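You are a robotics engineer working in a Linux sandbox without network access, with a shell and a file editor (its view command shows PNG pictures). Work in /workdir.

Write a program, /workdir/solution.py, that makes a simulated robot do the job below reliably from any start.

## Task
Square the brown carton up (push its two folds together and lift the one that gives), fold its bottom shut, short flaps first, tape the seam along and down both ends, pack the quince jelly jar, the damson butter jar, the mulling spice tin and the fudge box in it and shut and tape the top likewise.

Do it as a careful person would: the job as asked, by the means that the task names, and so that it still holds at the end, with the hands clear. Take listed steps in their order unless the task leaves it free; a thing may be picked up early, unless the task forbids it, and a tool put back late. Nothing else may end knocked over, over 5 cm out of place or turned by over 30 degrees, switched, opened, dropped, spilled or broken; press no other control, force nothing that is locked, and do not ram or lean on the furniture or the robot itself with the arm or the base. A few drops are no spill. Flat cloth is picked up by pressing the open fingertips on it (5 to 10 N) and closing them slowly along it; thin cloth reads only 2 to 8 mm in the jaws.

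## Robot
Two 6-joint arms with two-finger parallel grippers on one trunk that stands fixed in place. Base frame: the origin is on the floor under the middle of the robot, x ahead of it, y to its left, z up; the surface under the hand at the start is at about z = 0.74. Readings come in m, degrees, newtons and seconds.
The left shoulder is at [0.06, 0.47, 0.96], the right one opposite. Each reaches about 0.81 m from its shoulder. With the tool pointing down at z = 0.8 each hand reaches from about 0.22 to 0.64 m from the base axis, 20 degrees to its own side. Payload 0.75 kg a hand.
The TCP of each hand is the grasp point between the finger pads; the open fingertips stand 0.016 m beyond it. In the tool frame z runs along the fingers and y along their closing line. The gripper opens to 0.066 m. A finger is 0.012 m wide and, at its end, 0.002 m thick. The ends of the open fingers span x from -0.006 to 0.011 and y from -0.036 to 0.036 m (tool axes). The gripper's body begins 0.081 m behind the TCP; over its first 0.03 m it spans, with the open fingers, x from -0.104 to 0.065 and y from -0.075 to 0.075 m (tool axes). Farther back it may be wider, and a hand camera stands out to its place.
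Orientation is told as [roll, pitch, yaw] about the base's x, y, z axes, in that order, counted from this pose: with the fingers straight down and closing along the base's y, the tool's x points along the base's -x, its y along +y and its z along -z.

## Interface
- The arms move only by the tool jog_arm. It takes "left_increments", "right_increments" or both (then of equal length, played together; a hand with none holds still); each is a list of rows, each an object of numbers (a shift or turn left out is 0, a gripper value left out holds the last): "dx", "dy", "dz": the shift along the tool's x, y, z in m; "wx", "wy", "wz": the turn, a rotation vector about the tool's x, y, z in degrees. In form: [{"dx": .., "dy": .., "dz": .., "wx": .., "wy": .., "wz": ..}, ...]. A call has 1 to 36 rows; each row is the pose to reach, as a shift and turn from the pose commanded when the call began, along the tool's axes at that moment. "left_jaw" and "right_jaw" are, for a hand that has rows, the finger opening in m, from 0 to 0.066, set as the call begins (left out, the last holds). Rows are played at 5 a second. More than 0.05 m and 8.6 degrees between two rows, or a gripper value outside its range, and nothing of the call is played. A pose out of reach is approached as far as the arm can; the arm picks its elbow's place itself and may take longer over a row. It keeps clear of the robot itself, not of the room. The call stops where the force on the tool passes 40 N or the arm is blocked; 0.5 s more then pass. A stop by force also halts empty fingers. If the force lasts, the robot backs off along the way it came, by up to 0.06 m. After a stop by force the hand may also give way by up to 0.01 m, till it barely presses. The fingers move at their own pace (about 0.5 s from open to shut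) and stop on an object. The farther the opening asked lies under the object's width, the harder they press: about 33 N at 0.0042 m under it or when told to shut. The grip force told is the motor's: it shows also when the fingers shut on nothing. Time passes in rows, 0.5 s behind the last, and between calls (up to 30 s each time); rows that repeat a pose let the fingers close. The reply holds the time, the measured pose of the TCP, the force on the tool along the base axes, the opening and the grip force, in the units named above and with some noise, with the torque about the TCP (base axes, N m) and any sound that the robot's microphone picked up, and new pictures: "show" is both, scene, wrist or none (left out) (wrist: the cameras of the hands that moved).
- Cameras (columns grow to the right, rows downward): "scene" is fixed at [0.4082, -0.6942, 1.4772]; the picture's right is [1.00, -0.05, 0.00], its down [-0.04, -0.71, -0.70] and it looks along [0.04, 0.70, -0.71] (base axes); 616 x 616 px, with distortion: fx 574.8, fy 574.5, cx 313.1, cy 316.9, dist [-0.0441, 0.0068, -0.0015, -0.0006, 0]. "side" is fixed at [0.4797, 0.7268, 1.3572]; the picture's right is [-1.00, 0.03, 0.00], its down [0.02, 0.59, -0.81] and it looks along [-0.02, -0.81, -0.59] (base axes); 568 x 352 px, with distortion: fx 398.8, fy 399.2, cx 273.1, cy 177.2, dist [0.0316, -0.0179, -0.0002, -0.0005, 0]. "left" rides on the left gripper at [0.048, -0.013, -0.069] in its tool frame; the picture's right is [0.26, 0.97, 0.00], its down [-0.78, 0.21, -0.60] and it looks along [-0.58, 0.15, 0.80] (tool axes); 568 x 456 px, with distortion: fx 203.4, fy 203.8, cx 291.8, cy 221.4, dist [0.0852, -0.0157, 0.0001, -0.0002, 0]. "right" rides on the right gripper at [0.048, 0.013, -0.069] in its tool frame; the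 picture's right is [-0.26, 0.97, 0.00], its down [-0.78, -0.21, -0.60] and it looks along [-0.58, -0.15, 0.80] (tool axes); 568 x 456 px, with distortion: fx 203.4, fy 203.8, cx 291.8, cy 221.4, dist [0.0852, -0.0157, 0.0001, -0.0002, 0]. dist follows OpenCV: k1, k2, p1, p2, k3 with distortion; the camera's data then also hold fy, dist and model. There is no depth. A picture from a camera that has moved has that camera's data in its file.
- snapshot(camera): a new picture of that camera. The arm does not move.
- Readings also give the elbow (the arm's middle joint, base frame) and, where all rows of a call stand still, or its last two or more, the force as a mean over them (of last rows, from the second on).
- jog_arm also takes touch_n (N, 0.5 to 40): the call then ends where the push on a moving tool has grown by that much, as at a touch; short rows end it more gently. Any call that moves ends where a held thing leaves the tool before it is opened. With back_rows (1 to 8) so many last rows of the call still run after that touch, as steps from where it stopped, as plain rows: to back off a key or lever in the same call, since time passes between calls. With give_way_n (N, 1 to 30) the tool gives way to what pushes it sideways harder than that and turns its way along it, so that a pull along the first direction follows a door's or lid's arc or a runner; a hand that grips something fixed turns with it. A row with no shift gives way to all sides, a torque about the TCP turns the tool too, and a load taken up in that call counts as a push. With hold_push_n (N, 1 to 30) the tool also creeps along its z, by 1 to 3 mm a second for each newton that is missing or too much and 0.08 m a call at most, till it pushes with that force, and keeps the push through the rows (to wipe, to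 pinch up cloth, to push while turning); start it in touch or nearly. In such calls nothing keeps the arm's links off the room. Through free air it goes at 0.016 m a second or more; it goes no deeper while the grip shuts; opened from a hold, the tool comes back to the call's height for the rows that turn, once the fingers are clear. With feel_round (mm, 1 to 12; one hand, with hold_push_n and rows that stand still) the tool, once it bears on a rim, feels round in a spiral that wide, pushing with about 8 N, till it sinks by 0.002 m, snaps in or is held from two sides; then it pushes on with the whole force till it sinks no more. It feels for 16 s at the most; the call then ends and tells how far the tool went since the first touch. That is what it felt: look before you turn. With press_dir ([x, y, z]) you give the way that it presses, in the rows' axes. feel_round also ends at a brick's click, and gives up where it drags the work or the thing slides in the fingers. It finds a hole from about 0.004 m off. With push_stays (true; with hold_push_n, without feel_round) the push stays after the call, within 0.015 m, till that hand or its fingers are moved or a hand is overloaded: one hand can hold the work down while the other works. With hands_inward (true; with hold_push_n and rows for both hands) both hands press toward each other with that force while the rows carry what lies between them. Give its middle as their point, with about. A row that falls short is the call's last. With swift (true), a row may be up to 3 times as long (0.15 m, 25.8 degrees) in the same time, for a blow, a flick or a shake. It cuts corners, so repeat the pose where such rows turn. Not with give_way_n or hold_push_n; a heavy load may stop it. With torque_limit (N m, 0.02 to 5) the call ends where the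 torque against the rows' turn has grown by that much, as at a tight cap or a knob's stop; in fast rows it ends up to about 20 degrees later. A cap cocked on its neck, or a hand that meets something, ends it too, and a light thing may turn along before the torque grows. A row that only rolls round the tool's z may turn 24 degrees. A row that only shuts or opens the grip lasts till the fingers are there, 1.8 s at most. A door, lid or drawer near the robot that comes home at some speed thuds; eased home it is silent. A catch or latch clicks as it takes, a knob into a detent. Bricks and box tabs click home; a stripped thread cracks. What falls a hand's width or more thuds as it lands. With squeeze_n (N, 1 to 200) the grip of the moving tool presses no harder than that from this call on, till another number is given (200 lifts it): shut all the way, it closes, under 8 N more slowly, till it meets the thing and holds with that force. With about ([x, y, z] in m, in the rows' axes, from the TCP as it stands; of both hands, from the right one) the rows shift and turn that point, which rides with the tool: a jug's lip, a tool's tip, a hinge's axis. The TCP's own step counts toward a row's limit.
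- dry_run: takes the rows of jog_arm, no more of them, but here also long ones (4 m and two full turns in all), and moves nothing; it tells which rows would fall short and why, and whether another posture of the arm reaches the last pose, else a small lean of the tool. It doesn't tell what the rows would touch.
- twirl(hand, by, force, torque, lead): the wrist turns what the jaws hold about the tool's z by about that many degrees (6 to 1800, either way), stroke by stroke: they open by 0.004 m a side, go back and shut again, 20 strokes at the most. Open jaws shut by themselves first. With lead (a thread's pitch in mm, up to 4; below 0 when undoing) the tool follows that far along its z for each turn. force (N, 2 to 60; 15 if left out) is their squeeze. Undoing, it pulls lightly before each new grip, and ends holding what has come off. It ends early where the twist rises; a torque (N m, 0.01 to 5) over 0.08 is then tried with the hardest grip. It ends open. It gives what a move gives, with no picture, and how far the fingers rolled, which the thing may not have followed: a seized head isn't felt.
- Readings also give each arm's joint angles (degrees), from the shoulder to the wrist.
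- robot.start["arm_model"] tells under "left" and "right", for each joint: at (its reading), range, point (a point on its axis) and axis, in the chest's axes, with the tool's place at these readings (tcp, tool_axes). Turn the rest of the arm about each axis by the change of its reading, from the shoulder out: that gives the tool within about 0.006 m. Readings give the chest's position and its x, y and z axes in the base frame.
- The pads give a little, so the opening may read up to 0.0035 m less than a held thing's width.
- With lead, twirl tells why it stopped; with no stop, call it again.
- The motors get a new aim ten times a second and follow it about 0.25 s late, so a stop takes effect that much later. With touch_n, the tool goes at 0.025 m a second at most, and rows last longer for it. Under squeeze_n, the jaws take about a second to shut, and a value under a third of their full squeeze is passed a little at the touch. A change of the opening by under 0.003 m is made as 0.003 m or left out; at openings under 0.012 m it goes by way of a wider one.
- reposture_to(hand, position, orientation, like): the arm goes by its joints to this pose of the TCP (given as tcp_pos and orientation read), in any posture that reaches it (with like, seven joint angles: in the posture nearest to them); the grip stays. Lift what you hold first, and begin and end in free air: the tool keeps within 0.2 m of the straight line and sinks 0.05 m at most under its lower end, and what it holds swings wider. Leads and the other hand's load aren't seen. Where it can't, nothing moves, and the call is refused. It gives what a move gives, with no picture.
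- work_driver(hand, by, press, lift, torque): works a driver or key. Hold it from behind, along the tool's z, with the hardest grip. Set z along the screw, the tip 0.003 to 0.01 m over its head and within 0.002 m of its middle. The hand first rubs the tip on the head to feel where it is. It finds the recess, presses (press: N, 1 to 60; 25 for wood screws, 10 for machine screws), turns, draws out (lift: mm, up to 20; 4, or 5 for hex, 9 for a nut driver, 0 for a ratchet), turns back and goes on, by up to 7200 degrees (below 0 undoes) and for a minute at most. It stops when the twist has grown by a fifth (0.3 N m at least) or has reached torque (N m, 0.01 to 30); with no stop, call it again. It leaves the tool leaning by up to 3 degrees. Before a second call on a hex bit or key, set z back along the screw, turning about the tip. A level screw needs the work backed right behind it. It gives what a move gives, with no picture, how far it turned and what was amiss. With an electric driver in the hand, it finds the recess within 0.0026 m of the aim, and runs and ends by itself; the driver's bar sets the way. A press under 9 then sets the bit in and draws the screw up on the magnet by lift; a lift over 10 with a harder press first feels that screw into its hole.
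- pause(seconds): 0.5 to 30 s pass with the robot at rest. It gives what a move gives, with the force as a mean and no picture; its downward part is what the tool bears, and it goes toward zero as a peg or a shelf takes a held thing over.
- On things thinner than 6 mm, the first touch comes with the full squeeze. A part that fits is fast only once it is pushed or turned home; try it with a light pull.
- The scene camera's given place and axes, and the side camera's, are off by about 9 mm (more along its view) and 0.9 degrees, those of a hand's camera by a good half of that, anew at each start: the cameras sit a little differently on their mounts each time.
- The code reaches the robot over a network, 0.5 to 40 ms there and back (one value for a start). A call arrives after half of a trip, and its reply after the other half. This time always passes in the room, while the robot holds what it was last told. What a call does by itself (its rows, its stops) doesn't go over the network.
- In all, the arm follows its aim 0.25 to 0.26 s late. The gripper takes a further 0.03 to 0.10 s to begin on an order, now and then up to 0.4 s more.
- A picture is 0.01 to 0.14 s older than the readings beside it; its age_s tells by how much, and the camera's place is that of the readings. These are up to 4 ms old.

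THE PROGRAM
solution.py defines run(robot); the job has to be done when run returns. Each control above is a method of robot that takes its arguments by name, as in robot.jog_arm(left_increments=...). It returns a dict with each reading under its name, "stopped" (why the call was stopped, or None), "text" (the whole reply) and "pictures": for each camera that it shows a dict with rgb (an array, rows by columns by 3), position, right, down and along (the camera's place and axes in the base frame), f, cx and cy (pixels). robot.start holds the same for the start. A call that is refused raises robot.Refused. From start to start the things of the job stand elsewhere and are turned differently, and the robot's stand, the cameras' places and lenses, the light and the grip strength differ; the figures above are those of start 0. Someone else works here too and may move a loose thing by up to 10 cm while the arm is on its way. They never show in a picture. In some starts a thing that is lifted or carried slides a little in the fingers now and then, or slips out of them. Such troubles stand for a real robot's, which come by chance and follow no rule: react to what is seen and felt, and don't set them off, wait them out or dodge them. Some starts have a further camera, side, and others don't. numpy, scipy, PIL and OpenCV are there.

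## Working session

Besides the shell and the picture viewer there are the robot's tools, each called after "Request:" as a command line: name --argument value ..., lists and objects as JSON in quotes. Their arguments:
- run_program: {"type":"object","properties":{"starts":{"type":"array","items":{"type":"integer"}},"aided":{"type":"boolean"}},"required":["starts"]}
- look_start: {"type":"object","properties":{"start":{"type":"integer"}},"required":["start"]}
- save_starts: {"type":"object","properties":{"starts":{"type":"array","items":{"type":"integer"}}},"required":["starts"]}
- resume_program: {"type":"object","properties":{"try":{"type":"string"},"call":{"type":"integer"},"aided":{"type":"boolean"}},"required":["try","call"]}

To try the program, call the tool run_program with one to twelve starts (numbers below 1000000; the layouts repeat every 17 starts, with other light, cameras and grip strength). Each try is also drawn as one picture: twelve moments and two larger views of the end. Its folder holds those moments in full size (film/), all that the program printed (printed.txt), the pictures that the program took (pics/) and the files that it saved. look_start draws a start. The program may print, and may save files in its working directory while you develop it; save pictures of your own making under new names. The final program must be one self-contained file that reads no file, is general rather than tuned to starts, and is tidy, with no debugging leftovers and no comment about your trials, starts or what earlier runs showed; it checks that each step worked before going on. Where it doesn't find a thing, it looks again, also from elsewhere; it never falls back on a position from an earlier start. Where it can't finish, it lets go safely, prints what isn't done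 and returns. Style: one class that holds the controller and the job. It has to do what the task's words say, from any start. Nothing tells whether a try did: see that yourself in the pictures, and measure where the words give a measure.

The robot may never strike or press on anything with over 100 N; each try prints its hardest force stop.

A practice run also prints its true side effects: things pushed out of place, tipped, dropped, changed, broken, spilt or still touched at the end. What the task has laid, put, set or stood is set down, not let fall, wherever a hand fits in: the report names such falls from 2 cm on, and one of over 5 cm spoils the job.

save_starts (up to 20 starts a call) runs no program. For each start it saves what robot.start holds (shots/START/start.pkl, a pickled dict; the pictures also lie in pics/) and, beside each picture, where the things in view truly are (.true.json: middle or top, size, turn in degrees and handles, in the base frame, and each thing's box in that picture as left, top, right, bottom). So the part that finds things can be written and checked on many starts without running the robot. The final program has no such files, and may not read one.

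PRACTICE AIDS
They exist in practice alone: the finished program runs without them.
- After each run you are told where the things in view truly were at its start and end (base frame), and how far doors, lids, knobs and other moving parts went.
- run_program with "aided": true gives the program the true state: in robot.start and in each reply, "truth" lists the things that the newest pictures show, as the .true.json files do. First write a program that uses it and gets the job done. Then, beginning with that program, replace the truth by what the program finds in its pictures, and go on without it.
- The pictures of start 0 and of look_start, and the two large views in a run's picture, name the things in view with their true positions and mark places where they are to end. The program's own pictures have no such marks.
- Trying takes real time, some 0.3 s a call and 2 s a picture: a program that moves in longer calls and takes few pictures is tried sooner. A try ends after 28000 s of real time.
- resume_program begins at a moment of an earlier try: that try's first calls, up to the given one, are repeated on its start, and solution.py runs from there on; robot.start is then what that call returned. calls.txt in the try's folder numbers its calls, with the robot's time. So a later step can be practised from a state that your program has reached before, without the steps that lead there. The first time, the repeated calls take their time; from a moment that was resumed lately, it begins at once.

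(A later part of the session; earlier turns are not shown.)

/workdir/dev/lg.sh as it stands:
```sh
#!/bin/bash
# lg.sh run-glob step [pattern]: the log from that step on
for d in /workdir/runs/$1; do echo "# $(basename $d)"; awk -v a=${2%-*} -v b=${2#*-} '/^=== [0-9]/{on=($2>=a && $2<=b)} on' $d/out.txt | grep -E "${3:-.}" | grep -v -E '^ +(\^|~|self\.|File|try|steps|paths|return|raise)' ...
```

View /tmp/m.png

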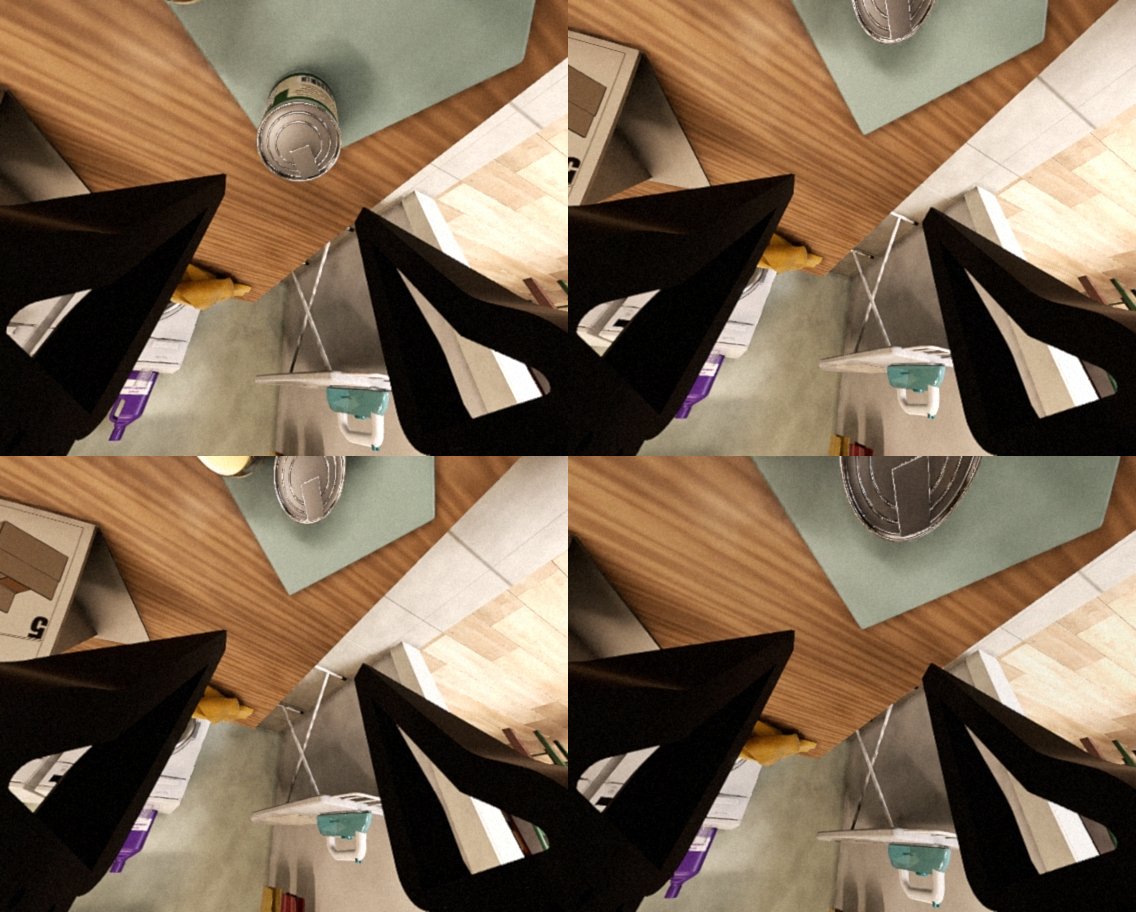

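```bash
cd /workdir/src; cat a_eyes.py; cat a_math.py | sed -n 1,110p
```

```text
def carton_plates(shear, upper, lower):
    """Corners (12, 4, 3) of the walls and flaps in the carton's a, b, h; `upper` and `lower` are flap angles."""
    slant, up = HALF_WIDE * vec(sin(shear), cos(shear), 0), vec(0, 0, 1)
    corners = [vec(HALF_LONG * a, 0, 0) + b * slant for a, b in ((1, -1), (1, 1), (-1, 1), (-1, -1), (1, -1))]
    plates = []
    for side, (first, last) in enumerate(zip(corners, corners[1:])):
        along = (last - first) / np.linalg.norm(last - first)
        inward = vec(-along[1], along[0], 0)
        drop, inset, length = (0.004, 0.006, 0.078) if side in (FAR, NEAR) else (0.0, 0.003, FLAP)
        for hinge, reach, inset in ((drop, (2 * drop - WALL) * up, 0),
                                    (drop, length * (sin(upper[side]) * inward + cos(upper[side]) * up), inset),
                                    (WALL - drop, length * (sin(lower[side]) * inward - cos(lower[side]) * up), inset)):
            p, q = first + inset * along - hinge * up, last - inset * along - hinge * up
            plates.append([p, q, q + reach, p + reach])
    return np.array(plates)


def unit(vectors):
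    return vectors / np.maximum(np.linalg.norm(vectors, axis=-1, keepdims=True), 1e-9)


def project(view, camera, points):
    """Pixels and depths of points for a camera given as (place, axes)."""
    local = (points - camera[0]) @ camera[1]
    return local[..., :2] / np.maximum(local[..., 2:], 0.01) * view['focal'] + view['middle'], local[..., 2]


def hidden(points, eye, plates):
    """Which points lie behind one of the plates."""
    first, second = plates[:, 1] - plates[:, 0], plates[:, 3] - plates[:, 0]
    normal = unit(np.cross(first, second))
    rays = points - eye
    slope = rays @ normal.T
    part = np.sum((plates[:, 0] - eye) * normal, axis=1) / np.where(np.abs(slope) < 1e-9, 1e-9, slope)
    hit = eye + part[..., None] * rays[:, None] - plates[:, 0]
    inside = np.ones(part.shape, bool)
    for edge in (first, second):
        inside &= np.abs(np.sum(hit * edge, axis=2) / np.sum(edge ** 2, axis=1) - 0.5) < 0.5
    return np.any(inside & (part > 0) & ((1 - part) * np.abs(slope) > 0.0019), axis=1)


def warmth(rgb):
    """Hue (0 is red, 1 yellow) and saturation of warm colours."""
    red, green, blue = np.moveaxis(rgb, -1, 0)
    return (green - blue + 2) / np.maximum(red - blue + 4, 1), (red - blue) / (red + 8)


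def exposure_gain(picture):
    """The factor that brings a dark camera's view of the table to the usual brightness."""
    rgb = cv2.blur(picture['rgb'].astype(np.float32), (3, 3))
    hue, saturation = warmth(rgb)
    wood = (np.abs(hue - 0.57) < 0.22) & (saturation > 0.27) & (rgb[..., 0] > 24)
    return float(np.clip(120 / np.percentile(rgb[wood][:, 2], 75), 1, 2)) if wood.mean() > 0.02 else 1.0


def prepare(picture, gain, fixed):
    """A picture without distortion, with maps of brightness, hue, saturation, card colour and what is not robot.

    Card turns pale yellow where it is overexposed, and the fixed cameras see the arms' lit faces.
    """
    focal, middle = vec(picture['f'], picture.get('fy', picture['f'])), vec(picture['cx'], picture['cy'])
    lens = np.array([[focal[0], 0, middle[0]], [0, focal[1], middle[1]], [0, 0, 1]])
    rgb = cv2.undistort(np.ascontiguousarray(picture['rgb']), lens, np.array(picture.get('dist', np.zeros(5)), float))
    rgb = cv2.GaussianBlur(np.minimum(gain * rgb.astype(np.float32), 255), (0, 0), 0.7)
    soft = cv2.GaussianBlur(rgb, (0, 0), 1.0)
    red, (hue, saturation) = soft[..., 0], warmth(soft)
    wood = (np.abs(hue - 0.55) < 0.25) & (saturation > 0.15) & (red > 90)
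    card = (hue > 0.35) & ((hue < 0.79) | (red > 246)) & (saturation > 0.27 - 0.13 * above(red, 190, 56)) & (red > 24)
    grey = max(100, np.median(soft[card][:, 2])) if fixed and card.any() else 100
    robot = ((red < grey) & (saturation < 0.3) & (saturation > -0.7)) | (red < 24)
    robot = cv2.dilate(cv2.morphologyEx(robot.astype(np.uint8), cv2.MORPH_OPEN, np.ones((7, 7))), np.ones((7, 7)))
    shades = np.log(rgb + 14) @ np.float32([[0.33, 1, 1], [0.34, -2, 0], [0.33, 1, -1]])
    left, _, right = np.linalg.svd(np.array([picture['right'], picture['down'], picture['along']], float).T)
    return {'rgb': rgb, 'focal': focal, 'middle': middle,
            'camera': (np.array(picture['position'], float), left @ right),
            'maps': np.dstack([shades, card, 1 - robot]).astype(np.float32),
            'wood': (np.median(hue[wood]), np.median(saturation[wood])) if wood.any() else (0.57, 0.4)}


def outline_places():
    """Short pieces of a plate's outline, the hinge first: start, end and a point inside, in parts of its sides."""
    ring = np.array([[0, 0], [1, 0], [1, 1], [0, 1], [0, 0]], float)
    return np.array([[p + (q - p) * (k + part) / count + depth * vec(p[1] - q[1], q[0] - p[0])
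                      for part, depth in ((0.1, 0), (0.9, 0), (0.5, 0.05))]
                     for p, q, count in zip(ring, ring[1:], (7, 3, 7, 3)) for k in range(count)])


OUTLINE = outline_places()


def edge_pieces(plates, eye=None):
    """The outlines' pieces in space, on the faces that are turned to the eye."""
    spans, corner = plates[:, [1, 3]] - plates[:, :1], plates[:, 0]
    if eye is not None:
        normal = unit(np.cross(spans[:, 0], spans[:, 1]))
        facing = np.sum(normal * unit(eye - plates.mean(axis=1)), axis=1)
        corner = corner + 0.0017 * normal * np.tanh(8 * facing)[:, None]
    return (corner[:, None, None] + OUTLINE @ spans[:, None]).reshape(-1, 3, 3)


def pieces_in_view(view, camera, pieces, plates, margin):
    """The pieces' pixels and depths, and which of them the camera can see past the plates."""
    pixels, depth = project(view, camera, pieces)
    size = vec(*view['rgb'].shape[1::-1])
    seen = ((depth.min(axis=1) > 0.04) & np.all(np.abs(pixels[:, 2] - size / 2) < size / 2 + margin, axis=1)
            & (np.linalg.norm(pixels[:, 0] - pixels[:, 1], axis=1) > 3))
    seen[seen] = ~hidden(pieces[seen, :2].mean(axis=1), camera[0], plates)
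    return pixels, depth[:, 2], seen


def edge_odds(view, pixels, reach):
    """For each piece and each shift across it, in pixels: how much more likely a card edge is there than by chance."""
    along = pixels[:, 1] - pixels[:, 0]
    across = unit(along[:, ::-1] * vec(-1, 1))
    across *= np.where(np.sum(across * (pixels[:, 2] - pixels[:, 0]), axis=1) < 0, -1, 1)[:, None]
    grid = (pixels[:, None, None, 0] + np.linspace(0, 1, 7)[:, None, None] * along[:, None, None]
            + np.arange(-reach, reach + 1)[:, None] * across[:, None, None]).astype(np.float32)
    flat = grid.reshape(len(grid), -1, 2)
    samples = np.dstack([cv2.remap(view['maps'][..., part], flat, None, cv2.INTER_LINEAR)
                         for part in (slice(3), slice(3, 5))])
    profile = samples.reshape(*grid.shape[:3], 5).mean(axis=1)
    shades, card, known = profile[..., :3], profile[..., 3], np.clip(4 * profile[..., 4] - 3, 0, 1)
    slope, curve = (gaussian_filter1d(shades, 1.0, axis=1, order=order) for order in (1, 2))
    energy = slope ** 2 + 1.7 * curve ** 2
    noise = np.median(energy, axis=1, keepdims=True) + vec(0.003, 0.002, 0.003) ** 2
    strength = np.sum(energy / noise, axis=2)
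    peak = strength / maximum_filter1d(strength + 1e-6, 7, axis=1)
    edge = strength ** 1.5 / (strength ** 1.5 + 25 ** 1.5) * peak ** 2
    card = maximum_filter1d(card, 5, axis=1, origin=-2)
    edge *= card * known
    clutter = gaussian_filter1d(edge, 15, axis=1) + 0.04
    return across, known * (0.2 + 0.2 * card + 0.65 * edge / clutter) + 1 - known


def pick(table, shifts):
    middle = table.shape[1] // 2
    return table[np.arange(len(table)), np.clip(np.rint(shifts).astype(int) + middle, 0, 2 * middle)]


def best_shift(gain, odds, rng, draws=2500):
    """Searches for the standard normal z under which the pieces, shifted by gain @ z, lie best on edges."""
    _, sizes, ways = np.linalg.svd(gain, full_matrices=False)
    sizes, ways = sizes[:14] / np.sqrt(len(gain)), ways[:14]
    gain, trials = gain @ ways.T, rng.normal(size=(3 * draws, len(ways)))
    trials[0] = 0
    for blur in np.geomspace(np.clip(sizes[0] / 3.5, 1.6, 7), 1.6, 5):
        table = np.log(gaussian_filter1d(odds, blur, axis=1)).astype(np.float32)
        scores = np.sqrt(blur / 1.6) * pick(table, trials @ gain.T).sum(axis=1) - np.sum(trials ** 2, axis=1)
        order = np.argsort(-scores)[:40]
        best = trials[order]
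        trials = best[rng.integers(len(best), size=draws)]
        trials += rng.normal(size=trials.shape) * np.minimum(0.5, 0.6 * blur / (sizes + 1e-9)) * rng.random((draws, 1))
        trials[:len(best)] = best
    return best[0] @ ways


def nearest_edges(odds, shifts, blur):
    """Where the edges nearest to the shifted pieces lie, and how sure each is."""
    offsets = np.arange(odds.shape[1]) - odds.shape[1] // 2
    kernel = np.exp(-0.5 * ((offsets - shifts[:, None]) / blur) ** 2) / (2.5 * blur)
    weights = kernel * np.maximum(odds - 1, 0)
    mass = weights.sum(axis=1) + 1e-9
    return weights @ offsets / mass, mass / (mass + 0.7)


def find_corner(bright, pixels):
    """The pixel near pixels[0] where a dark wedge, with sides toward the other two pixels, ends; and its contrast."""
    grid = np.mgrid[-14:15, -14:15].T
    near = np.linalg.norm(grid, axis=2) < 14.5
    inside = np.all(grid @ np.linalg.inv(pixels[1:] - pixels[0]) >= 0, axis=2)
    rim = near & ~inside & (cv2.dilate(np.uint8(inside), np.ones((11, 11))) > 0)
    score = cv2.filter2D(np.clip(bright, 50, 130), -1, rim / rim.sum() - (inside & near) / (inside & near).sum())
    column, row = pixels[0].astype(int) - 40
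    _, contrast, _, place = cv2.minMaxLoc(score[row:row + 81, column:column + 81])
    return vec(column, row) + place, contrast


def first_doubt():
    """The covariance of the state before anything is seen; the joints' errors partly cancel at the fingers."""
    ties = np.eye(6)
    for first, second, tie in ((0, 3, -0.8), (1, 2, -0.55), (2, 4, -0.45)):
        ties[first, second] = ties[second, first] = tie
    joints = vec(1.1, 0.55, 0.65, 3.0, 1.5, 2.0)
    doubt = np.zeros((STATE_SIZE, STATE_SIZE))
    for name in CAMERAS:
        hand = name in HANDS
        doubt[MOUNT[name], MOUNT[name]] = np.diag(np.repeat((0.0045, 0.4) if hand else (0.007, 0.6), 3) ** 2)
        doubt[JOINTS[name], JOINTS[name]] = hand * ties * np.outer(joints, joints)
    return doubt


def plan_view(view, camera, middle, reach, cell):
    """The picture as seen from straight above, for things at the height of `middle`; rows run along y."""
    steps = np.arange(-round(reach / cell), round(reach / cell) + 1) * cell
    pixels, depth = project(view, camera, middle + np.dstack([*np.meshgrid(steps, steps), np.zeros((len(steps),) * 2)]))
    pixels = np.where(depth[..., None] > 0.03, pixels, -9).astype(np.float32)
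    return [cv2.remap(image, pixels, None, cv2.INTER_LINEAR) for image in (view['rgb'], view['maps'][..., 4])]


def above(value, least, span):
    return np.clip((value - least) / span, 0, 1)


def tints(rgb, wood):
    """How much each pixel is of each of the things' colours, from 0 to 1, given the table's hue and saturation."""
    (red, green, blue), (hue, saturation) = np.moveaxis(rgb, -1, 0), warmth(rgb)
    yellower, deeper, glare = hue - wood[0], saturation - wood[1], above(rgb.min(axis=-1), 205, 25)
    return {'red': above(0.38, hue, 0.12) * above(saturation, 0.15, 0.15) * above(red, 25, 20),
            'gold': np.maximum(above(yellower + 0.6 * deeper, 0.05, 0.08) * above(yellower, -0.01, 0.04)
                               * above(1.25, hue, 0.2) * above(saturation, 0.1, 0.12), 0.7 * glare),
            'steel': np.maximum(above(-deeper, 0.05, 0.08) * above(red - green, -6, 10) * above(red, 50, 30), glare),
            'blue': above(blue - red, 15, 25) * above(blue - green, 5, 20),
            'white': above(rgb.min(axis=-1) / (rgb.max(axis=-1) + 8), 0.65, 0.15) * above(red, 90, 50), None: 0 * red}


def edge_field(image, floor):
    """The edges' directions as doubled angles, of length 1 where they are much stronger than the floor."""
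    down, right = (np.atleast_3d(slope) for slope in np.gradient(image, axis=(0, 1)))
    power = np.sum(right ** 2 + down ** 2, axis=2, keepdims=True) + floor ** 2
    return np.dstack([np.sum(right ** 2 - down ** 2, axis=2), np.sum(2 * right * down, axis=2)]) / power


def disc(radius, u=0.0, v=0.0):
    return np.array([(u + radius * cos(angle), v + radius * sin(angle)) for angle in range(0, 360, 10)])


def oblong(first, last, half_width, v=0.0):
    return np.array([(first, v - half_width), (last, v - half_width), (last, v + half_width), (first, v + half_width)])


def template(outline, size, cell):
    """Weights for the colour inside an outline against that round it, and for edges along it."""
    corners = np.int32(16 * (outline / cell + size))
    mask = cv2.fillPoly(np.zeros((2 * size + 1,) * 2, np.uint8), [corners], 255, cv2.LINE_AA, 4) / 255
    rim = cv2.dilate(mask, np.ones((2 * round(0.006 / cell) + 1,) * 2)) - mask
    edges = edge_field(cv2.GaussianBlur(mask, (0, 0), 0.8), 0.3)
    colour = mask / mask.sum() - 0.7 * rim / rim.sum()
    return np.float32(np.dstack([colour, 1.5 * edges / np.linalg.norm(edges, axis=2).sum()]))


# The things from above: height, outline and colour of their tops
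SHAPES = {'fudge box': [(BOARD + 0.036, oblong(-0.0255, 0.0255, 0.0385), 'blue'),
                        (BOARD + 0.036, oblong(-0.021, 0.021, 0.0155), 'white')],
          'spice tin': [(BOARD + 0.05, disc(0.0255), 'steel')],
          'quince jar': [(BOARD + 0.072, disc(0.0222), 'gold')],
          'damson jar': [(BOARD + 0.072, disc(0.0222), 'red')],
          'tape gun': [(TABLE + 0.056, disc(0.036, 0.0345, 0.009), 'red'),
                       (TABLE + 0.054, disc(0.053, 0.0345, 0.009), None),
                       (TABLE + 0.043, oblong(-0.142, -0.018, 0.011, -0.0165), 'red')]}

YAWS = {'fudge box': np.arange(0, 180, 12.0), 'tape gun': np.arange(-66, 67, 6.0)}

# The gun as the hand's own camera sees it: the hub's face, the head end of the handle and arcs of the roll's two rims
GUN_PARTS = [np.c_[disc(0.036, 0.0345, 0.009), np.full(36, 0.027)],
             np.array([(u, -0.0165 + side * (0.011 - bevel), w)
                       for u, bevel in ((-0.085, 0), (-0.021, 0), (-0.018, 0.003))
                       for side in (-1, 1) for w in (0.014 - bevel, -0.02)]),
             np.array([[(0.0345 + 0.051 * cos(angle), 0.009 + 0.051 * sin(angle), w)
                        for angle in np.linspace(first, first + 65, 31)]
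                       for w, first in ((0.026, 150), (-0.023, 130))])]
"""Erects a flat carton, tapes its bottom, packs four goods in it and tapes its top.

A pose is a pair (point between the fingertips, tool axes). The standing carton's own
coordinates are a along the seam, b to the left of it and h up from the rim.
"""
import re
from functools import partial
from itertools import product

import cv2
import numpy as np
from scipy.ndimage import gaussian_filter1d, maximum_filter1d
from scipy.optimize import minimize
from scipy.spatial.distance import pdist
from scipy.spatial.transform import Rotation

HANDS = ('left', 'right')
TABLE = 0.74

# Arms
SHOULDER = {'left': np.array([0.06, 0.47, 0.96]), 'right': np.array([0.06, -0.47, 0.96])}
JOINT_SIGN = {'left': np.array([-1, 1, 1, -1, 1, -1]), 'right': np.ones(6)}
JOINT_RANGE = np.array([[-175, 175], [-104, 70], [2, 178], [-175, 175], [-105, 126], [-175, 175]])
JOINT_SLACK = np.array([0, 0, 0, 5, 3, 9])
UPPER_ARM, ELBOW_OFFSET, FOREARM, WRIST_TO_TIP, TCP_TO_TIP = 0.3, 0.05955, 0.3, 0.2157, 0.016
TOOL_DOWN = np.diag([-1.0, 1.0, -1.0])
OPEN = 0.066

# Carton, between the middles of its walls
HALF_LONG, HALF_WIDE, WALL, FLAP = 0.1118, 0.0767, 0.101, 0.076
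RIM_UPSIDE_DOWN, RIM_UPRIGHT, FLOOR = TABLE + 0.176, TABLE + 0.105, TABLE + 0.008
FAR, LEFT, NEAR, RIGHT = range(4)

# Goods: their heights, the depth of the grip, and the place and way of the hand in the carton
GOODS = {'fudge box': 0.036, 'spice tin': 0.05, 'quince jar': 0.072, 'damson jar': 0.072}
GRIP_DEPTH = {'fudge box': 0.014, 'spice tin': 0.014, 'quince jar': 0.018, 'damson jar': 0.018}
PACKING = {'fudge box': (0.055, -0.018, -90, 11, 22), 'spice tin': (-0.005, -0.035, -90, 15),
           'quince jar': (-0.005, 0.032, -90, 3), 'damson jar': (-0.066, 0.0, -180, 10)}
BOARD = TABLE + 0.008

# Tape gun: u runs from the handle to the head, v across it, w up as it lies
GUN_MIDDLE_HEIGHT = TABLE + 0.029
GUN_GRIP = np.array([-0.05, -0.0165, -0.006])
GUN_ROLLER = np.array([0.1415, -0.05, 0.0])
GUN_DROOP = 48
GUN_SEAT = np.array([0.006, 0.001, 0.0035, 0, 0, 0])
WALL_LANE = 0.007  # the soft arm gives to the right by so much when the roller presses on an end wall
GUN_WEIGHT_CENTRE = np.array([0.06, -0.02, 0.04])

# What the eyes estimate: the carton, and for each camera its mount's error, its wobble and its arm's joint errors
CAMERAS = ('scene', 'side', 'left', 'right')
X, Y, TURN, SHEAR, LIFT, TIP_A, TIP_B, FLAPS = *range(7), slice(7, 11)
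MOUNT, WOBBLE, JOINTS = ({name: slice(first + 18 * k, first + 18 * k + 6) for k, name in enumerate(CAMERAS)}
                         for first in (11, 17, 23))
STATE_SIZE = 11 + 18 * len(CAMERAS)


def vec(*values):
    return np.array(values, float)


def cos(angle):
    return np.cos(np.radians(angle))


def sin(angle):
    return np.sin(np.radians(angle))


def rot_x(angle):
    return np.array([[1, 0, 0], [0, cos(angle), -sin(angle)], [0, sin(angle), cos(angle)]])


def rot_y(angle):
    return np.array([[cos(angle), 0, sin(angle)], [0, 1, 0], [-sin(angle), 0, cos(angle)]])


def rot_z(angle):
    return np.array([[cos(angle), -sin(angle), 0], [sin(angle), cos(angle), 0], [0, 0, 1]])


def from_rotvec(turn):
    return Rotation.from_rotvec(turn, degrees=True).as_matrix()


def to_rotvec(axes):
    return Rotation.from_matrix(axes).as_rotvec(degrees=True)


def aim(azimuth, tilt, spin=0):
    """Tool axes with the fingers tilted from straight down toward an azimuth, spun about themselves."""
    return rot_z(azimuth) @ rot_y(180 - tilt) @ rot_z(spin)


def lean(azimuth, tilt, axes):
    """The tool axes with the fingertips swung toward an azimuth."""
    return rot_z(azimuth) @ rot_y(-tilt) @ rot_z(-azimuth) @ axes


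def raised(pose, height):
    return pose[0] + vec(0, 0, height), pose[1]


def sweep(first, last, step=10):
    return np.linspace(first, last, int(np.ceil(abs(last - first) / step)) + 1)


def arm_chain(hand, joints):
    """The elbow, the wrist, the fingertip pose and the six joint axes."""
    q = joints * JOINT_SIGN[hand]
```

```bash
cd /workdir/src; cat b_motion.py; cd ../runs; grep -h "refine#" 07[4-7]_start*/out.txt | grep -v " tap\[" | awk '{n=substr($2,1,3); s=$NF; print n, s}' | sort -k1,1 -k2,2n | awk '{a[$1]=a[$1]" "$2} END{for(k in a){n=split(a[k],v," "); printf "%s n=%d:",k,n; for(i=1;i<=22;i++) printf " %s",v[i]; print " ... med",v[int(n/2)]}}'
```

```text
class CartonPacker:
    """The controller of both arms, the eyes and the job."""

    def __init__(self, robot):
        self.robot = robot
        self.reading = robot.start
        self.init_sight()
        self.joints = {hand: self.read_joints(hand) for hand in HANDS}
        self.goal = {hand: self.pose(hand) for hand in HANDS}
        self.sent = dict(self.goal)
        self.sense = {hand: np.zeros(6) for hand in HANDS}
        self.held = {hand: None for hand in HANDS}
        self.taken_at = dict(self.goal)
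        self.slackened = set()
        self.gun_lifted = False
        self.rips, self.most_rips, self.aside = 0, 0, 0.0

    # ---------------------------------------------------------------- moving

    def call(self, control, **arguments):
        """Calls the robot, and counts the rips with which tape has come off the roll since it last parted."""
        try:
            reply = getattr(self.robot, control)(**arguments)
        except self.robot.Refused as refusal:
            raise RuntimeError(f'the robot refused a move ({refusal})') from refusal
        self.reading = {**self.reading, 'stopped': None, **reply}
        for line in reply.get('text', '').splitlines():
            for sound in re.findall(r'\b(rip|snap)\b', line) if line.startswith('heard') else ():
                self.rips = self.rips + 1 if sound == 'rip' else 0
                self.most_rips = max(self.most_rips, self.rips)
        return reply

    def read_pose(self, hand):
        axes = Rotation.from_euler('xyz', self.reading[hand + '_orientation'], degrees=True).as_matrix() @ TOOL_DOWN
        return np.array(self.reading[hand + '_tcp_pos']) + TCP_TO_TIP * axes[:, 2], axes

    def read_joints(self, hand):
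        return np.delete(np.array(self.reading[hand + '_joint angles'], float), 2)

    def true_joints(self, hand):
        return self.read_joints(hand) + self.state[JOINTS[hand]]

    def pose(self, hand):
        """The pose as read, put right by what the cameras have told of the joints' errors."""
        return corrected(hand, self.read_joints(hand), self.state[JOINTS[hand]], self.read_pose(hand))

    def lag(self, hand):
        """How far the fingertips are held off their goal."""
        return self.pose(hand)[0] - self.goal[hand][0]

    def width(self, hand):
        return self.reading[hand + '_grip_width']

    def reach(self, hand, pose, near):
        joints = inverse(hand, pose, near)
        if joints is None:
            raise RuntimeError(f'a place is out of the {hand} arm\'s reach')
        return joints

    def straight_path(self, hand, poses, step):
        path, (point, axes) = [], self.goal[hand]
        for end_point, end_axes in poses:
            turn = to_rotvec(axes.T @ end_axes)
            count = max(1, int(np.ceil(max(np.linalg.norm(end_point - point) / step, np.linalg.norm(turn) / 6.2))))
            path += [(point + (end_point - point) * part, axes @ from_rotvec(turn * part))
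                     for part in np.arange(1, count + 1) / count]
            point, axes = end_point, end_axes
        return path

    def swinging_path(self, hand, poses, step):
        """Straight lines for the fingertips on which the tool turns evenly by the joints, for long ways."""
        path, point, joints, parts = [], self.goal[hand][0], self.joints[hand], np.linspace(0, 1, 31)
        for pose in poses:
            change, shift = self.reach(hand, pose, None) - joints, pose[0] - point
            samples = [forward(hand, joints + change * part)[1] for part in parts]
            least = max(np.linalg.norm(shift) / 30 / step, np.abs(change).max() / 30 / 12)
            rows = np.cumsum([0] + [max(least, np.linalg.norm(to_rotvec(a.T @ b)) / 6.5)
                                    for a, b in zip(samples, samples[1:])])
            count = max(1, int(np.ceil(rows[-1])))
            path += [(point + shift * part, forward(hand, joints + change * part)[1])
                     for part in np.interp(np.arange(1, count + 1) / count * rows[-1], rows, parts)]
            point, joints = pose[0], joints + change
        return path

    def commands(self, hand, path):
        """For each pose of a path: the pose to send, the joint angles and their sense of turning."""
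        joints, sense, result = self.joints[hand], self.sense[hand], []
        for pose in path:
            following = self.reach(hand, pose, joints)
            sense = np.clip(sense + (following - joints) / 0.25, -1, 1)
            joints = following
            errors = self.state[JOINTS[hand]] + friction_lag(hand, joints, sense, self.gun_lifted and hand == 'right')
            result.append((forward(hand, np.clip(joints - errors, *(JOINT_RANGE + vec(0.5, -0.5)).T)), joints, sense))
        return result

    def row(self, hand, pose):
        point, axes = self.sent[hand]
        shift = axes.T @ (pose[0] - point - TCP_TO_TIP * (pose[1][:, 2] - axes[:, 2]))
        return dict(zip(('dx', 'dy', 'dz', 'wx', 'wy', 'wz'), map(float, [*shift, *to_rotvec(axes.T @ pose[1])])))

    def plan(self, targets, step, hold, swing):
        """Paths of equal length for the hands and their commands, in rows that are short enough."""
        draw = self.swinging_path if swing else self.straight_path
        paths = {hand: draw(hand, poses if isinstance(poses, list) else [poses], step)
                 for hand, poses in targets.items()}
        count = max(map(len, paths.values())) + hold
        paths = {hand: path + path[-1:] * (count - len(path)) for hand, path in paths.items()}
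        planned = {hand: self.commands(hand, path) for hand, path in paths.items()}
        for hand, commands in planned.items():
            points = [self.sent[hand][0]] + [command[0][0] for command in commands]
            if np.linalg.norm(np.diff(points, axis=0), axis=1).max() > 0.046 and step > 0.008:
                return self.plan(targets, 0.75 * step, hold, swing)
        return paths, planned, count

    def move(self, step=0.028, hold=0, swing=False, left=None, right=None, **orders):
        """Takes the hands through a pose or a list of poses."""
        targets = {hand: poses for hand, poses in zip(HANDS, (left, right)) if poses is not None}
        paths, planned, count = self.plan(targets, step, hold, swing)
        done = 0
        while done < count:
            rows = {hand + '_increments': [self.row(hand, command[0]) for command in commands[done:done + 36]]
                    for hand, commands in planned.items()}
            stop = self.call('jog_arm', **rows, **orders).get('stopped')
            if stop:
                self.after_stop(stop, [hand for hand in HANDS if hand not in paths])
                done = min(done + int(stop.split('row ')[1].split()[0]), count - 1)
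                return self.move(step, **{hand: path[done:] for hand, path in paths.items()})
            done = min(done + 36, count)
            for hand, path in paths.items():
                self.sent[hand], self.joints[hand], self.sense[hand] = planned[hand][done - 1]
                self.goal[hand] = path[done - 1]
                if np.abs(self.true_joints(hand) - self.joints[hand]).max() > 45:
                    self.joints[hand] = self.true_joints(hand)
        for hand in self.slackened.intersection(paths) if swing else ():
            self.repose(hand, self.goal[hand])

    def after_stop(self, stop, idle):
        """A stop slackens both arms: an idle one presses again. What an idle hand loses is missed later."""
        goals, self.slackened = dict(self.goal), set(HANDS)
        for hand in HANDS:
            self.sent[hand], self.goal[hand] = self.read_pose(hand), self.pose(hand)
            self.joints[hand] = self.true_joints(hand)
        culprit = 'left' if 'left hand' in stop else 'right'
        for hand in idle:
            if hand != culprit:
                self.move(**{hand: goals[hand]})
        if 'held thing left' not in stop:
            raise RuntimeError(f'the {culprit} arm was blocked')
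        name, self.held[culprit] = self.held[culprit], None
        self.gun_lifted = self.gun_lifted and name != 'tape gun'
        if name and culprit not in idle:
            raise RuntimeError(f'the {name} slipped out of the fingers')

    def repose(self, hand, pose):
        """Goes to a pose from any posture, which also tells exactly what the arm is commanded."""
        self.joints[hand] = self.reach(hand, pose, None)
        point, axes = self.sent[hand] = self.commands(hand, [pose])[0][0]
        self.goal[hand] = pose
        self.slackened.discard(hand)
        self.call('reposture_to', hand=hand, position=(point - TCP_TO_TIP * axes[:, 2]).tolist(),
                  orientation=Rotation.from_matrix(axes @ TOOL_DOWN).as_euler('xyz', degrees=True).tolist(),
                  like=np.insert(self.joints[hand], 2, 0).tolist())

    def grip(self, hand, opening, hold=2, **options):
        self.move(hold=hold, **{hand: self.goal[hand], hand + '_jaw': opening}, **options)

    def take(self, hand, name, least, most, **options):
        """Shuts the jaws and checks that something of the right width is in them."""
        self.grip(hand, 0.0, **options)
        if not least < self.width(hand) < most:
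            raise RuntimeError(f'the {name} is not in the jaws')
        self.held[hand], self.taken_at[hand] = name, self.goal[hand]

    def release(self, hand, opening, **options):
        self.held[hand] = None
        self.grip(hand, opening, **options)

    def feel(self, steps, tries):
        """Steps each hand by its given shift until it no longer follows."""
        ways = {hand: shift / np.linalg.norm(shift) for hand, shift in steps.items()}
        history = {hand: [] for hand in steps}
        for _ in range(tries):
            for hand, way in list(ways.items()):
                history[hand].append((-self.lag(hand) @ way, -way @ self.reading[hand + '_wrist_force']))
                lag, force = history[hand][-1] - np.min(history[hand][-4:], axis=0)
                if lag > 0.006 or (lag > 0.0025 and force > 9 and history[hand][-1][1] > 14):
                    del ways[hand]
            if not ways:
                return True
            self.move(**{hand: (self.goal[hand][0] + steps[hand], self.goal[hand][1]) for hand in ways})
        return False
dam n=68: 1.27 1.42 1.47 1.47 1.48 1.50 1.52 1.52 1.52 1.58 1.59 1.62 1.64 1.68 1.69 1.71 1.75 1.77 1.79 1.79 1.79 1.83 ... med 1.89
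qui n=76: 0.14 0.22 0.22 0.23 0.27 0.63 1.32 1.40 1.40 1.42 1.46 1.50 1.51 1.54 1.56 1.59 1.60 1.60 1.61 1.63 1.64 1.65 ... med 1.73
spi n=86: 0.00 0.00 0.00 0.00 0.08 0.16 0.17 0.51 0.84 0.88 0.92 1.20 1.22 1.29 1.31 1.33 1.38 1.40 1.40 1.45 1.48 1.49 ... med 1.63
fud n=74: 0.84 0.98 1.01 1.03 1.07 1.08 1.10 1.16 1.31 1.41 1.44 1.47 1.53 1.54 1.63 1.65 1.76 1.77 1.78 1.78 1.79 1.79 ... med 1.85
```

```bash
cd /workdir/dev; W=200 ./lg.sh 077_start420 3 | head -60; W=200 ./lg.sh 077_start422 3 | head -32
```

```text
# 077_start420
=== 3 fold the bottom shut call=87 W=220
 see#9 ag[129 102 56 80] 0.7s [367 -104] A-22 sk7 fl[0 0 1 0] ERR[0 1 0 0][0 -1 1 -1]
[92] short:1263(368,-104,866) A-22 t90 sk6 F0 L1 N0 R1 |l e=[-1 0 -3] F=[-1 -15 -1] w=40 |r e=[-1 0 2] F=[-6 -4 0] w=66
 see#10 ag[132 93 50 6] 0.5s [367 -104] A-22 sk7 fl[0 0 1 0] ERR[0 0 0 0][0 -1 1 -1]
[97] short:1266(352,-100,866) A-21 t90 sk2 F109 L-2 N0 R1 |l e=[0 -1 0] F=[-2 10 2] w=40 |r e=[5 -3 8] F=[15 11 5] w=66
[98] short:1268(370,-109,866) A-20 t90 sk3 F103 L-1 N106 R1 |l e=[2 0 7] F=[2 -4 8] w=40
[99] short:1269(369,-109,866) A-20 t90 sk3 F59 L-1 N108 R1 |r e=[1 -1 3] F=[-10 -8 -6] w=66
 see#11 ag[89 82 9 17] 0.6s [369 -108] A-20 sk3 fl[58 0 101 0] ERR[0 1 0 0][-1 1 -7 -1]
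[104] short:1274(369,-109,866) A-20 t90 sk3 F59 L-1 N109 R1 |r e=[2 0 -1] F=[15 14 2] w=66
[105] short:1277(358,-114,866) A-23 t90 sk0 F110 L-1 N108 R-4 |r e=[3 1 3] F=[8 9 5] w=66
[106] short:1278(357,-115,866) A-23 t90 sk0 F110 L-1 N75 R-4 |l e=[-1 1 -4] F=[1 -15 -2] w=40
[107] meet_left_flap:1316(357,-115,866) A-23 t90 sk0 F110 L-1 N75 R-4 |l e=[0 -1 -1] F=[0 -12 -5] w=50
 see#12 ag[94 64 -6 2] 0.6s [357 -114] A-23 sk0 fl[107 0 99 0] ERR[0 1 0 1][-3 1 24 4]
[112] meet_left_flap:1318(357,-115,866) A-23 t90 sk0 F110 L-1 N75 R-4 |l e=[-2 -1 -1] F=[-3 10 4] w=50
[113] meet_left_flap:1319(357,-116,866) A-22 t90 sk1 F110 L0 N74 R-3 |l e=[-1 -2 -1] F=[-2 11 2] w=2
[114] left_flap:1302(354,-123,866) A-20 t89 sk3 F111 L22 N76 R-1 |l e=[2 0 13] F=[1 12 9] w=5
[115] left_flap:1302(351,-134,862) A-15 t86 sk3 F111 L25 N77 R-2 |l e=[-1 -7 40] F=[-2 17 22] w=15
 RETRY a short flap is in the way
[116] leave:1241(358,-112,866) A-21 t90 sk1 F110 L-22 N72 R-6 |l e=[-2 -3 -2] F=[0 -14 -6] w=3
[117] leave:1242(358,-110,866) A-22 t90 sk0 F110 L-6 N72 R-7 |l e=[-2 -2 -2] F=[0 -13 -8] w=40
[118] leave:1243(357,-110,866) A-22 t90 sk-1 F110 L-5 N71 R-7 |l e=[2 0 -2] F=[1 -4 -6] w=40
[119] leave:1245(361,-114,866) A-22 t90 sk2 F66 L-5 N64 R-1 |l e=[1 1 -2] F=[0 0 -8] w=40 |r e=[0 -1 0] F=[-1 -2 -6] w=66
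 see#13 ag[128 84 30 37] 0.7s [360 -114] A-22 sk3 fl[66 -6 63 -2] ERR[0 1 0 1][-1 -1 0 -1]
[124] short:1263(361,-114,866) A-22 t90 sk2 F66 L-5 N64 R-1 |l e=[-1 1 -1] F=[0 13 0] w=40 |r e=[1 0 0] F=[1 1 5] w=66
 see#14 ag[136 88 72 4] 0.6s [360 -113] A-22 sk3 fl[67 -6 63 -2] ERR[0 2 0 1][1 -1 0 -1]
[129] short:1266(353,-113,866) A-22 t90 sk3 F108 L-5 N64 R-1 |l e=[0 -1 -1] F=[-1 12 2] w=40 |r e=[1 -1 3] F=[15 12 2] w=66
[130] short:1268(353,-114,866) A-22 t90 sk3 F107 L-5 N105 R-1 |l e=[2 -1 5] F=[0 -4 7] w=40
[131] short:1269(353,-114,866) A-22 t90 sk3 F66 L-5 N105 R-1 |r e=[-1 0 -4] F=[0 0 -7] w=66
 see#15 ag[94 75 12 20] 0.7s [353 -112] A-23 sk2 fl[66 -5 104 -1] ERR[0 2 -1 0][0 0 -1 0]
[136] short:1274(353,-114,866) A-22 t90 sk3 F66 L-5 N106 R-1 |r e=[0 1 -1] F=[13 13 3] w=66
[137] short:1277(347,-118,866) A-24 t90 sk1 F107 L-5 N106 R-4 |r e=[2 2 4] F=[7 8 5] w=66
[138] short:1278(346,-118,866) A-24 t90 sk1 F108 L-5 N88 R-4 |l e=[-1 1 -2] F=[1 -15 -1] w=40
[139] meet_left_flap:1316(346,-119,866) A-24 t90 sk1 F108 L-5 N89 R-4 |l e=[1 -2 -2] F=[0 -12 -5] w=50
 see#16 ag[100 54 14 -2] 0.7s [346 -117] A-25 sk0 fl[106 -5 99 -4] ERR[0 2 -1 0][-2 0 10 -1]
[144] meet_left_flap:1318(346,-119,866) A-24 t90 sk1 F108 L-5 N89 R-4 |l e=[-2 0 -1] F=[-4 11 2] w=50
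[145] meet_left_flap:1319(346,-119,866) A-24 t90 sk1 F108 L-5 N89 R-3 |l e=[-1 -2 0] F=[-4 10 2] w=2
[146] left_flap:1302(346,-120,866) A-24 t90 sk1 F108 L37 N88 R-3 |l e=[1 1 5] F=[0 12 6] w=3
[147] left_flap:1302(346,-120,866) A-23 t90 sk2 F109 L70 N88 R-4 |l e=[2 1 6] F=[0 14 7] w=3
[148] right_flap:1326(346,-120,866) A-23 t90 sk2 F89 L70 N88 R-1 |r e=[-1 1 -1] F=[1 2 -7] w=66
[149] right_flap:1327(346,-120,866) A-23 t89 sk2 F89 L70 N88 R-1 |r e=[1 -1 -1] F=[2 -3 4] w=66
 see#17 ag[99 43 1 32] 0.7s [345 -118] A-24 sk1 fl[87 72 87 -1] ERR[0 2 -1 -1][-2 3 -1 1]
[154] right_flap:1331(350,-116,866) A-22 t90 sk1 F90 L71 N90 R90 |r e=[3 4 13] F=[-2 1 12] w=66
[155] right_flap:1332(350,-116,866) A-22 t90 sk1 F90 L71 N90 R90 |r e=[5 6 23] F=[-4 0 20] w=30
[156] hold_seam:1344(348,-122,865) A-22 t90 sk1 F90 L47 N90 R90 |l e=[0 0 -1] F=[0 -15 -7] w=15
[157] hold_seam:1345(348,-122,865) A-22 t90 sk1 F90 L40 N90 R90 |l e=[-1 1 -3] F=[-1 -13 -4] w=14
[158] hold_seam:1348(348,-122,865) A-22 t90 sk1 F90 L40 N90 R90 |l e=[-2 0 -3] F=[-1 -2 -6] w=66
 see#18 ag[110 30 32 8] 0.6s [347 -119] A-22 sk1 fl[93 42 93 90] ERR[-1 3 0 1][3 1 3 0]
[163] hold_seam:1353(346,-126,865) A-22 t89 sk1 F90 L90 N90 R90 |l e=[3 -8 44] F=[2 -6 24] w=66
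[164] hold_seam:1355(347,-123,865) A-22 t90 sk1 F90 L90 N90 R90 |r e=[-1 0 -2] F=[0 1 -7] w=30
[165] hold_seam:1356(347,-123,865) A-22 t90 sk1 F90 L90 N90 R90 |r e=[1 0 -5] F=[2 0 -7] w=30
 see#19 ag[92 42 8 47] 0.5s [346 -121] A-22 sk1 fl[90 90 90 90] ERR[-1 2 0 0][0 0 0 0]
# 077_start422
=== 3 fold the bottom shut call=94 W=227
 see#9 ag[61 93 54 92] 0.8s [413 -109] A-19 sk-2 fl[0 0 4 0] ERR[6 2 0 0][0 0 2 0]
[99] short:1263(407,-112,866) A-19 t90 sk-2 F0 L0 N1 R0 |l e=[0 1 -2] F=[-1 -17 -2] w=40 |r e=[-1 1 2] F=[-12 -12 -3] w=66
 see#10 ag[56 65 37 5] 0.6s [413 -109] A-20 sk-2 fl[0 0 4 0] ERR[6 2 -1 -1][0 0 2 0]
[104] short:1266(390,-106,866) A-20 t90 sk2 F106 L-2 N1 R0 |l e=[-1 1 1] F=[-3 13 3] w=40 |r e=[5 -2 7] F=[20 14 7] w=66
[105] short:1268(410,-118,866) A-18 t90 sk2 F101 L-1 N98 R0 |l e=[2 -3 14] F=[0 -5 8] w=40
[106] short:1269(407,-115,866) A-17 t90 sk3 F58 L-1 N106 R0 |r e=[0 0 1] F=[-22 -17 -9] w=66
 see#11 ag[36 68 6 22] 0.7s [413 -113] A-18 sk1 fl[56 0 103 0] ERR[6 2 -1 -1][-2 1 -3 0]
[111] short:1274(407,-115,866) A-17 t90 sk3 F58 L-1 N106 R0 |r e=[2 0 -1] F=[18 17 5] w=66
[112] short:1277(397,-121,866) A-20 t90 sk1 F105 L-1 N106 R-4 |r e=[2 2 5] F=[10 10 6] w=66
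[113] short:1278(397,-121,866) A-20 t90 sk1 F105 L-1 N78 R-4 |l e=[1 -2 -4] F=[1 -19 -1] w=40
[114] meet_left_flap:1316(397,-121,866) A-20 t90 sk1 F105 L-1 N78 R-4 |l e=[1 -1 -4] F=[0 -15 -6] w=50
 see#12 ag[57 77 7 13] 0.7s [402 -123] A-19 sk1 fl[104 0 102 0] ERR[5 -2 1 1][-1 1 25 4]
[119] meet_left_flap:1318(397,-121,866) A-20 t90 sk1 F106 L-1 N78 R-4 |l e=[0 3 0] F=[-4 15 2] w=50
[120] meet_left_flap:1319(396,-123,866) A-19 t90 sk2 F106 L0 N77 R-3 |l e=[2 1 0] F=[-2 10 1] w=2
[121] left_flap:1302(393,-134,866) A-17 t90 sk2 F106 L22 N76 R-1 |l e=[2 -1 13] F=[-1 17 9] w=6
[122] left_flap:1302(388,-144,862) A-11 t87 sk3 F106 L25 N77 R-1 |l e=[-3 -6 39] F=[-3 18 19] w=16
 RETRY a short flap is in the way
[123] leave:1241(393,-124,866) A-19 t90 sk0 F106 L-23 N73 R-3 |l e=[-3 -3 -2] F=[1 -17 -5] w=3
[124] leave:1242(393,-122,866) A-19 t90 sk0 F106 L-6 N72 R-4 |l e=[-1 -2 -2] F=[2 -13 -7] w=40
[125] leave:1243(393,-122,866) A-19 t90 sk0 F106 L-6 N72 R-4 |l e=[-1 1 -3] F=[1 0 -7] w=40
[126] leave:1245(394,-124,866) A-19 t90 sk2 F63 L-6 N62 R-1 |l e=[-1 0 -5] F=[0 2 -8] w=40 |r e=[-1 0 -3] F=[-10 -9 -9] w=66
 see#13 ag[57 113 21 49] 0.8s [400 -123] A-19 sk1 fl[62 -8 62 -1] ERR[6 1 0 -1][-1 -1 0 1]
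[131] short:1263(394,-124,866) A-19 t90 sk2 F63 L-6 N62 R-1 |l e=[-1 1 -1] F=[-2 15 -1] w=40 |r e=[-2 2 2] F=[6 6 5] w=66
 see#14 ag[57 95 51 5] 0.7s [400 -124] A-19 sk1 fl[65 -8 60 1] ERR[6 1 0 -1][2 -2 -2 2]
[136] short:1266(386,-123,866) A-20 t90 sk2 F106 L-6 N62 R-1 |l e=[0 0 1] F=[-2 15 2] w=40 |r e=[4 -1 3] F=[18 12 3] w=66
[137] short:1268(386,-122,866) A-20 t90 sk2 F105 L-6 N106 R-1 |l e=[2 0 5] F=[2 -7 6] w=40
[138] short:1269(386,-123,866) A-20 t90 sk2 F63 L-6 N108 R-1 |r e=[-1 0 -1] F=[-19 -12 -7] w=66
 see#15 ag[35 86 11 17] 0.7s [392 -123] A-19 sk3 fl[62 -7 106 2] ERR[6 0 1 1][-1 -1 -2 3]
[143] short:1274(386,-123,866) A-20 t90 sk2 F63 L-6 N109 R-1 |r e=[0 1 -1] F=[17 14 4] w=66
[144] short:1277(376,-127,866) A-21 t90 sk0 F104 L-6 N107 R-5 |r e=[2 3 6] F=[9 10 7] w=66
```

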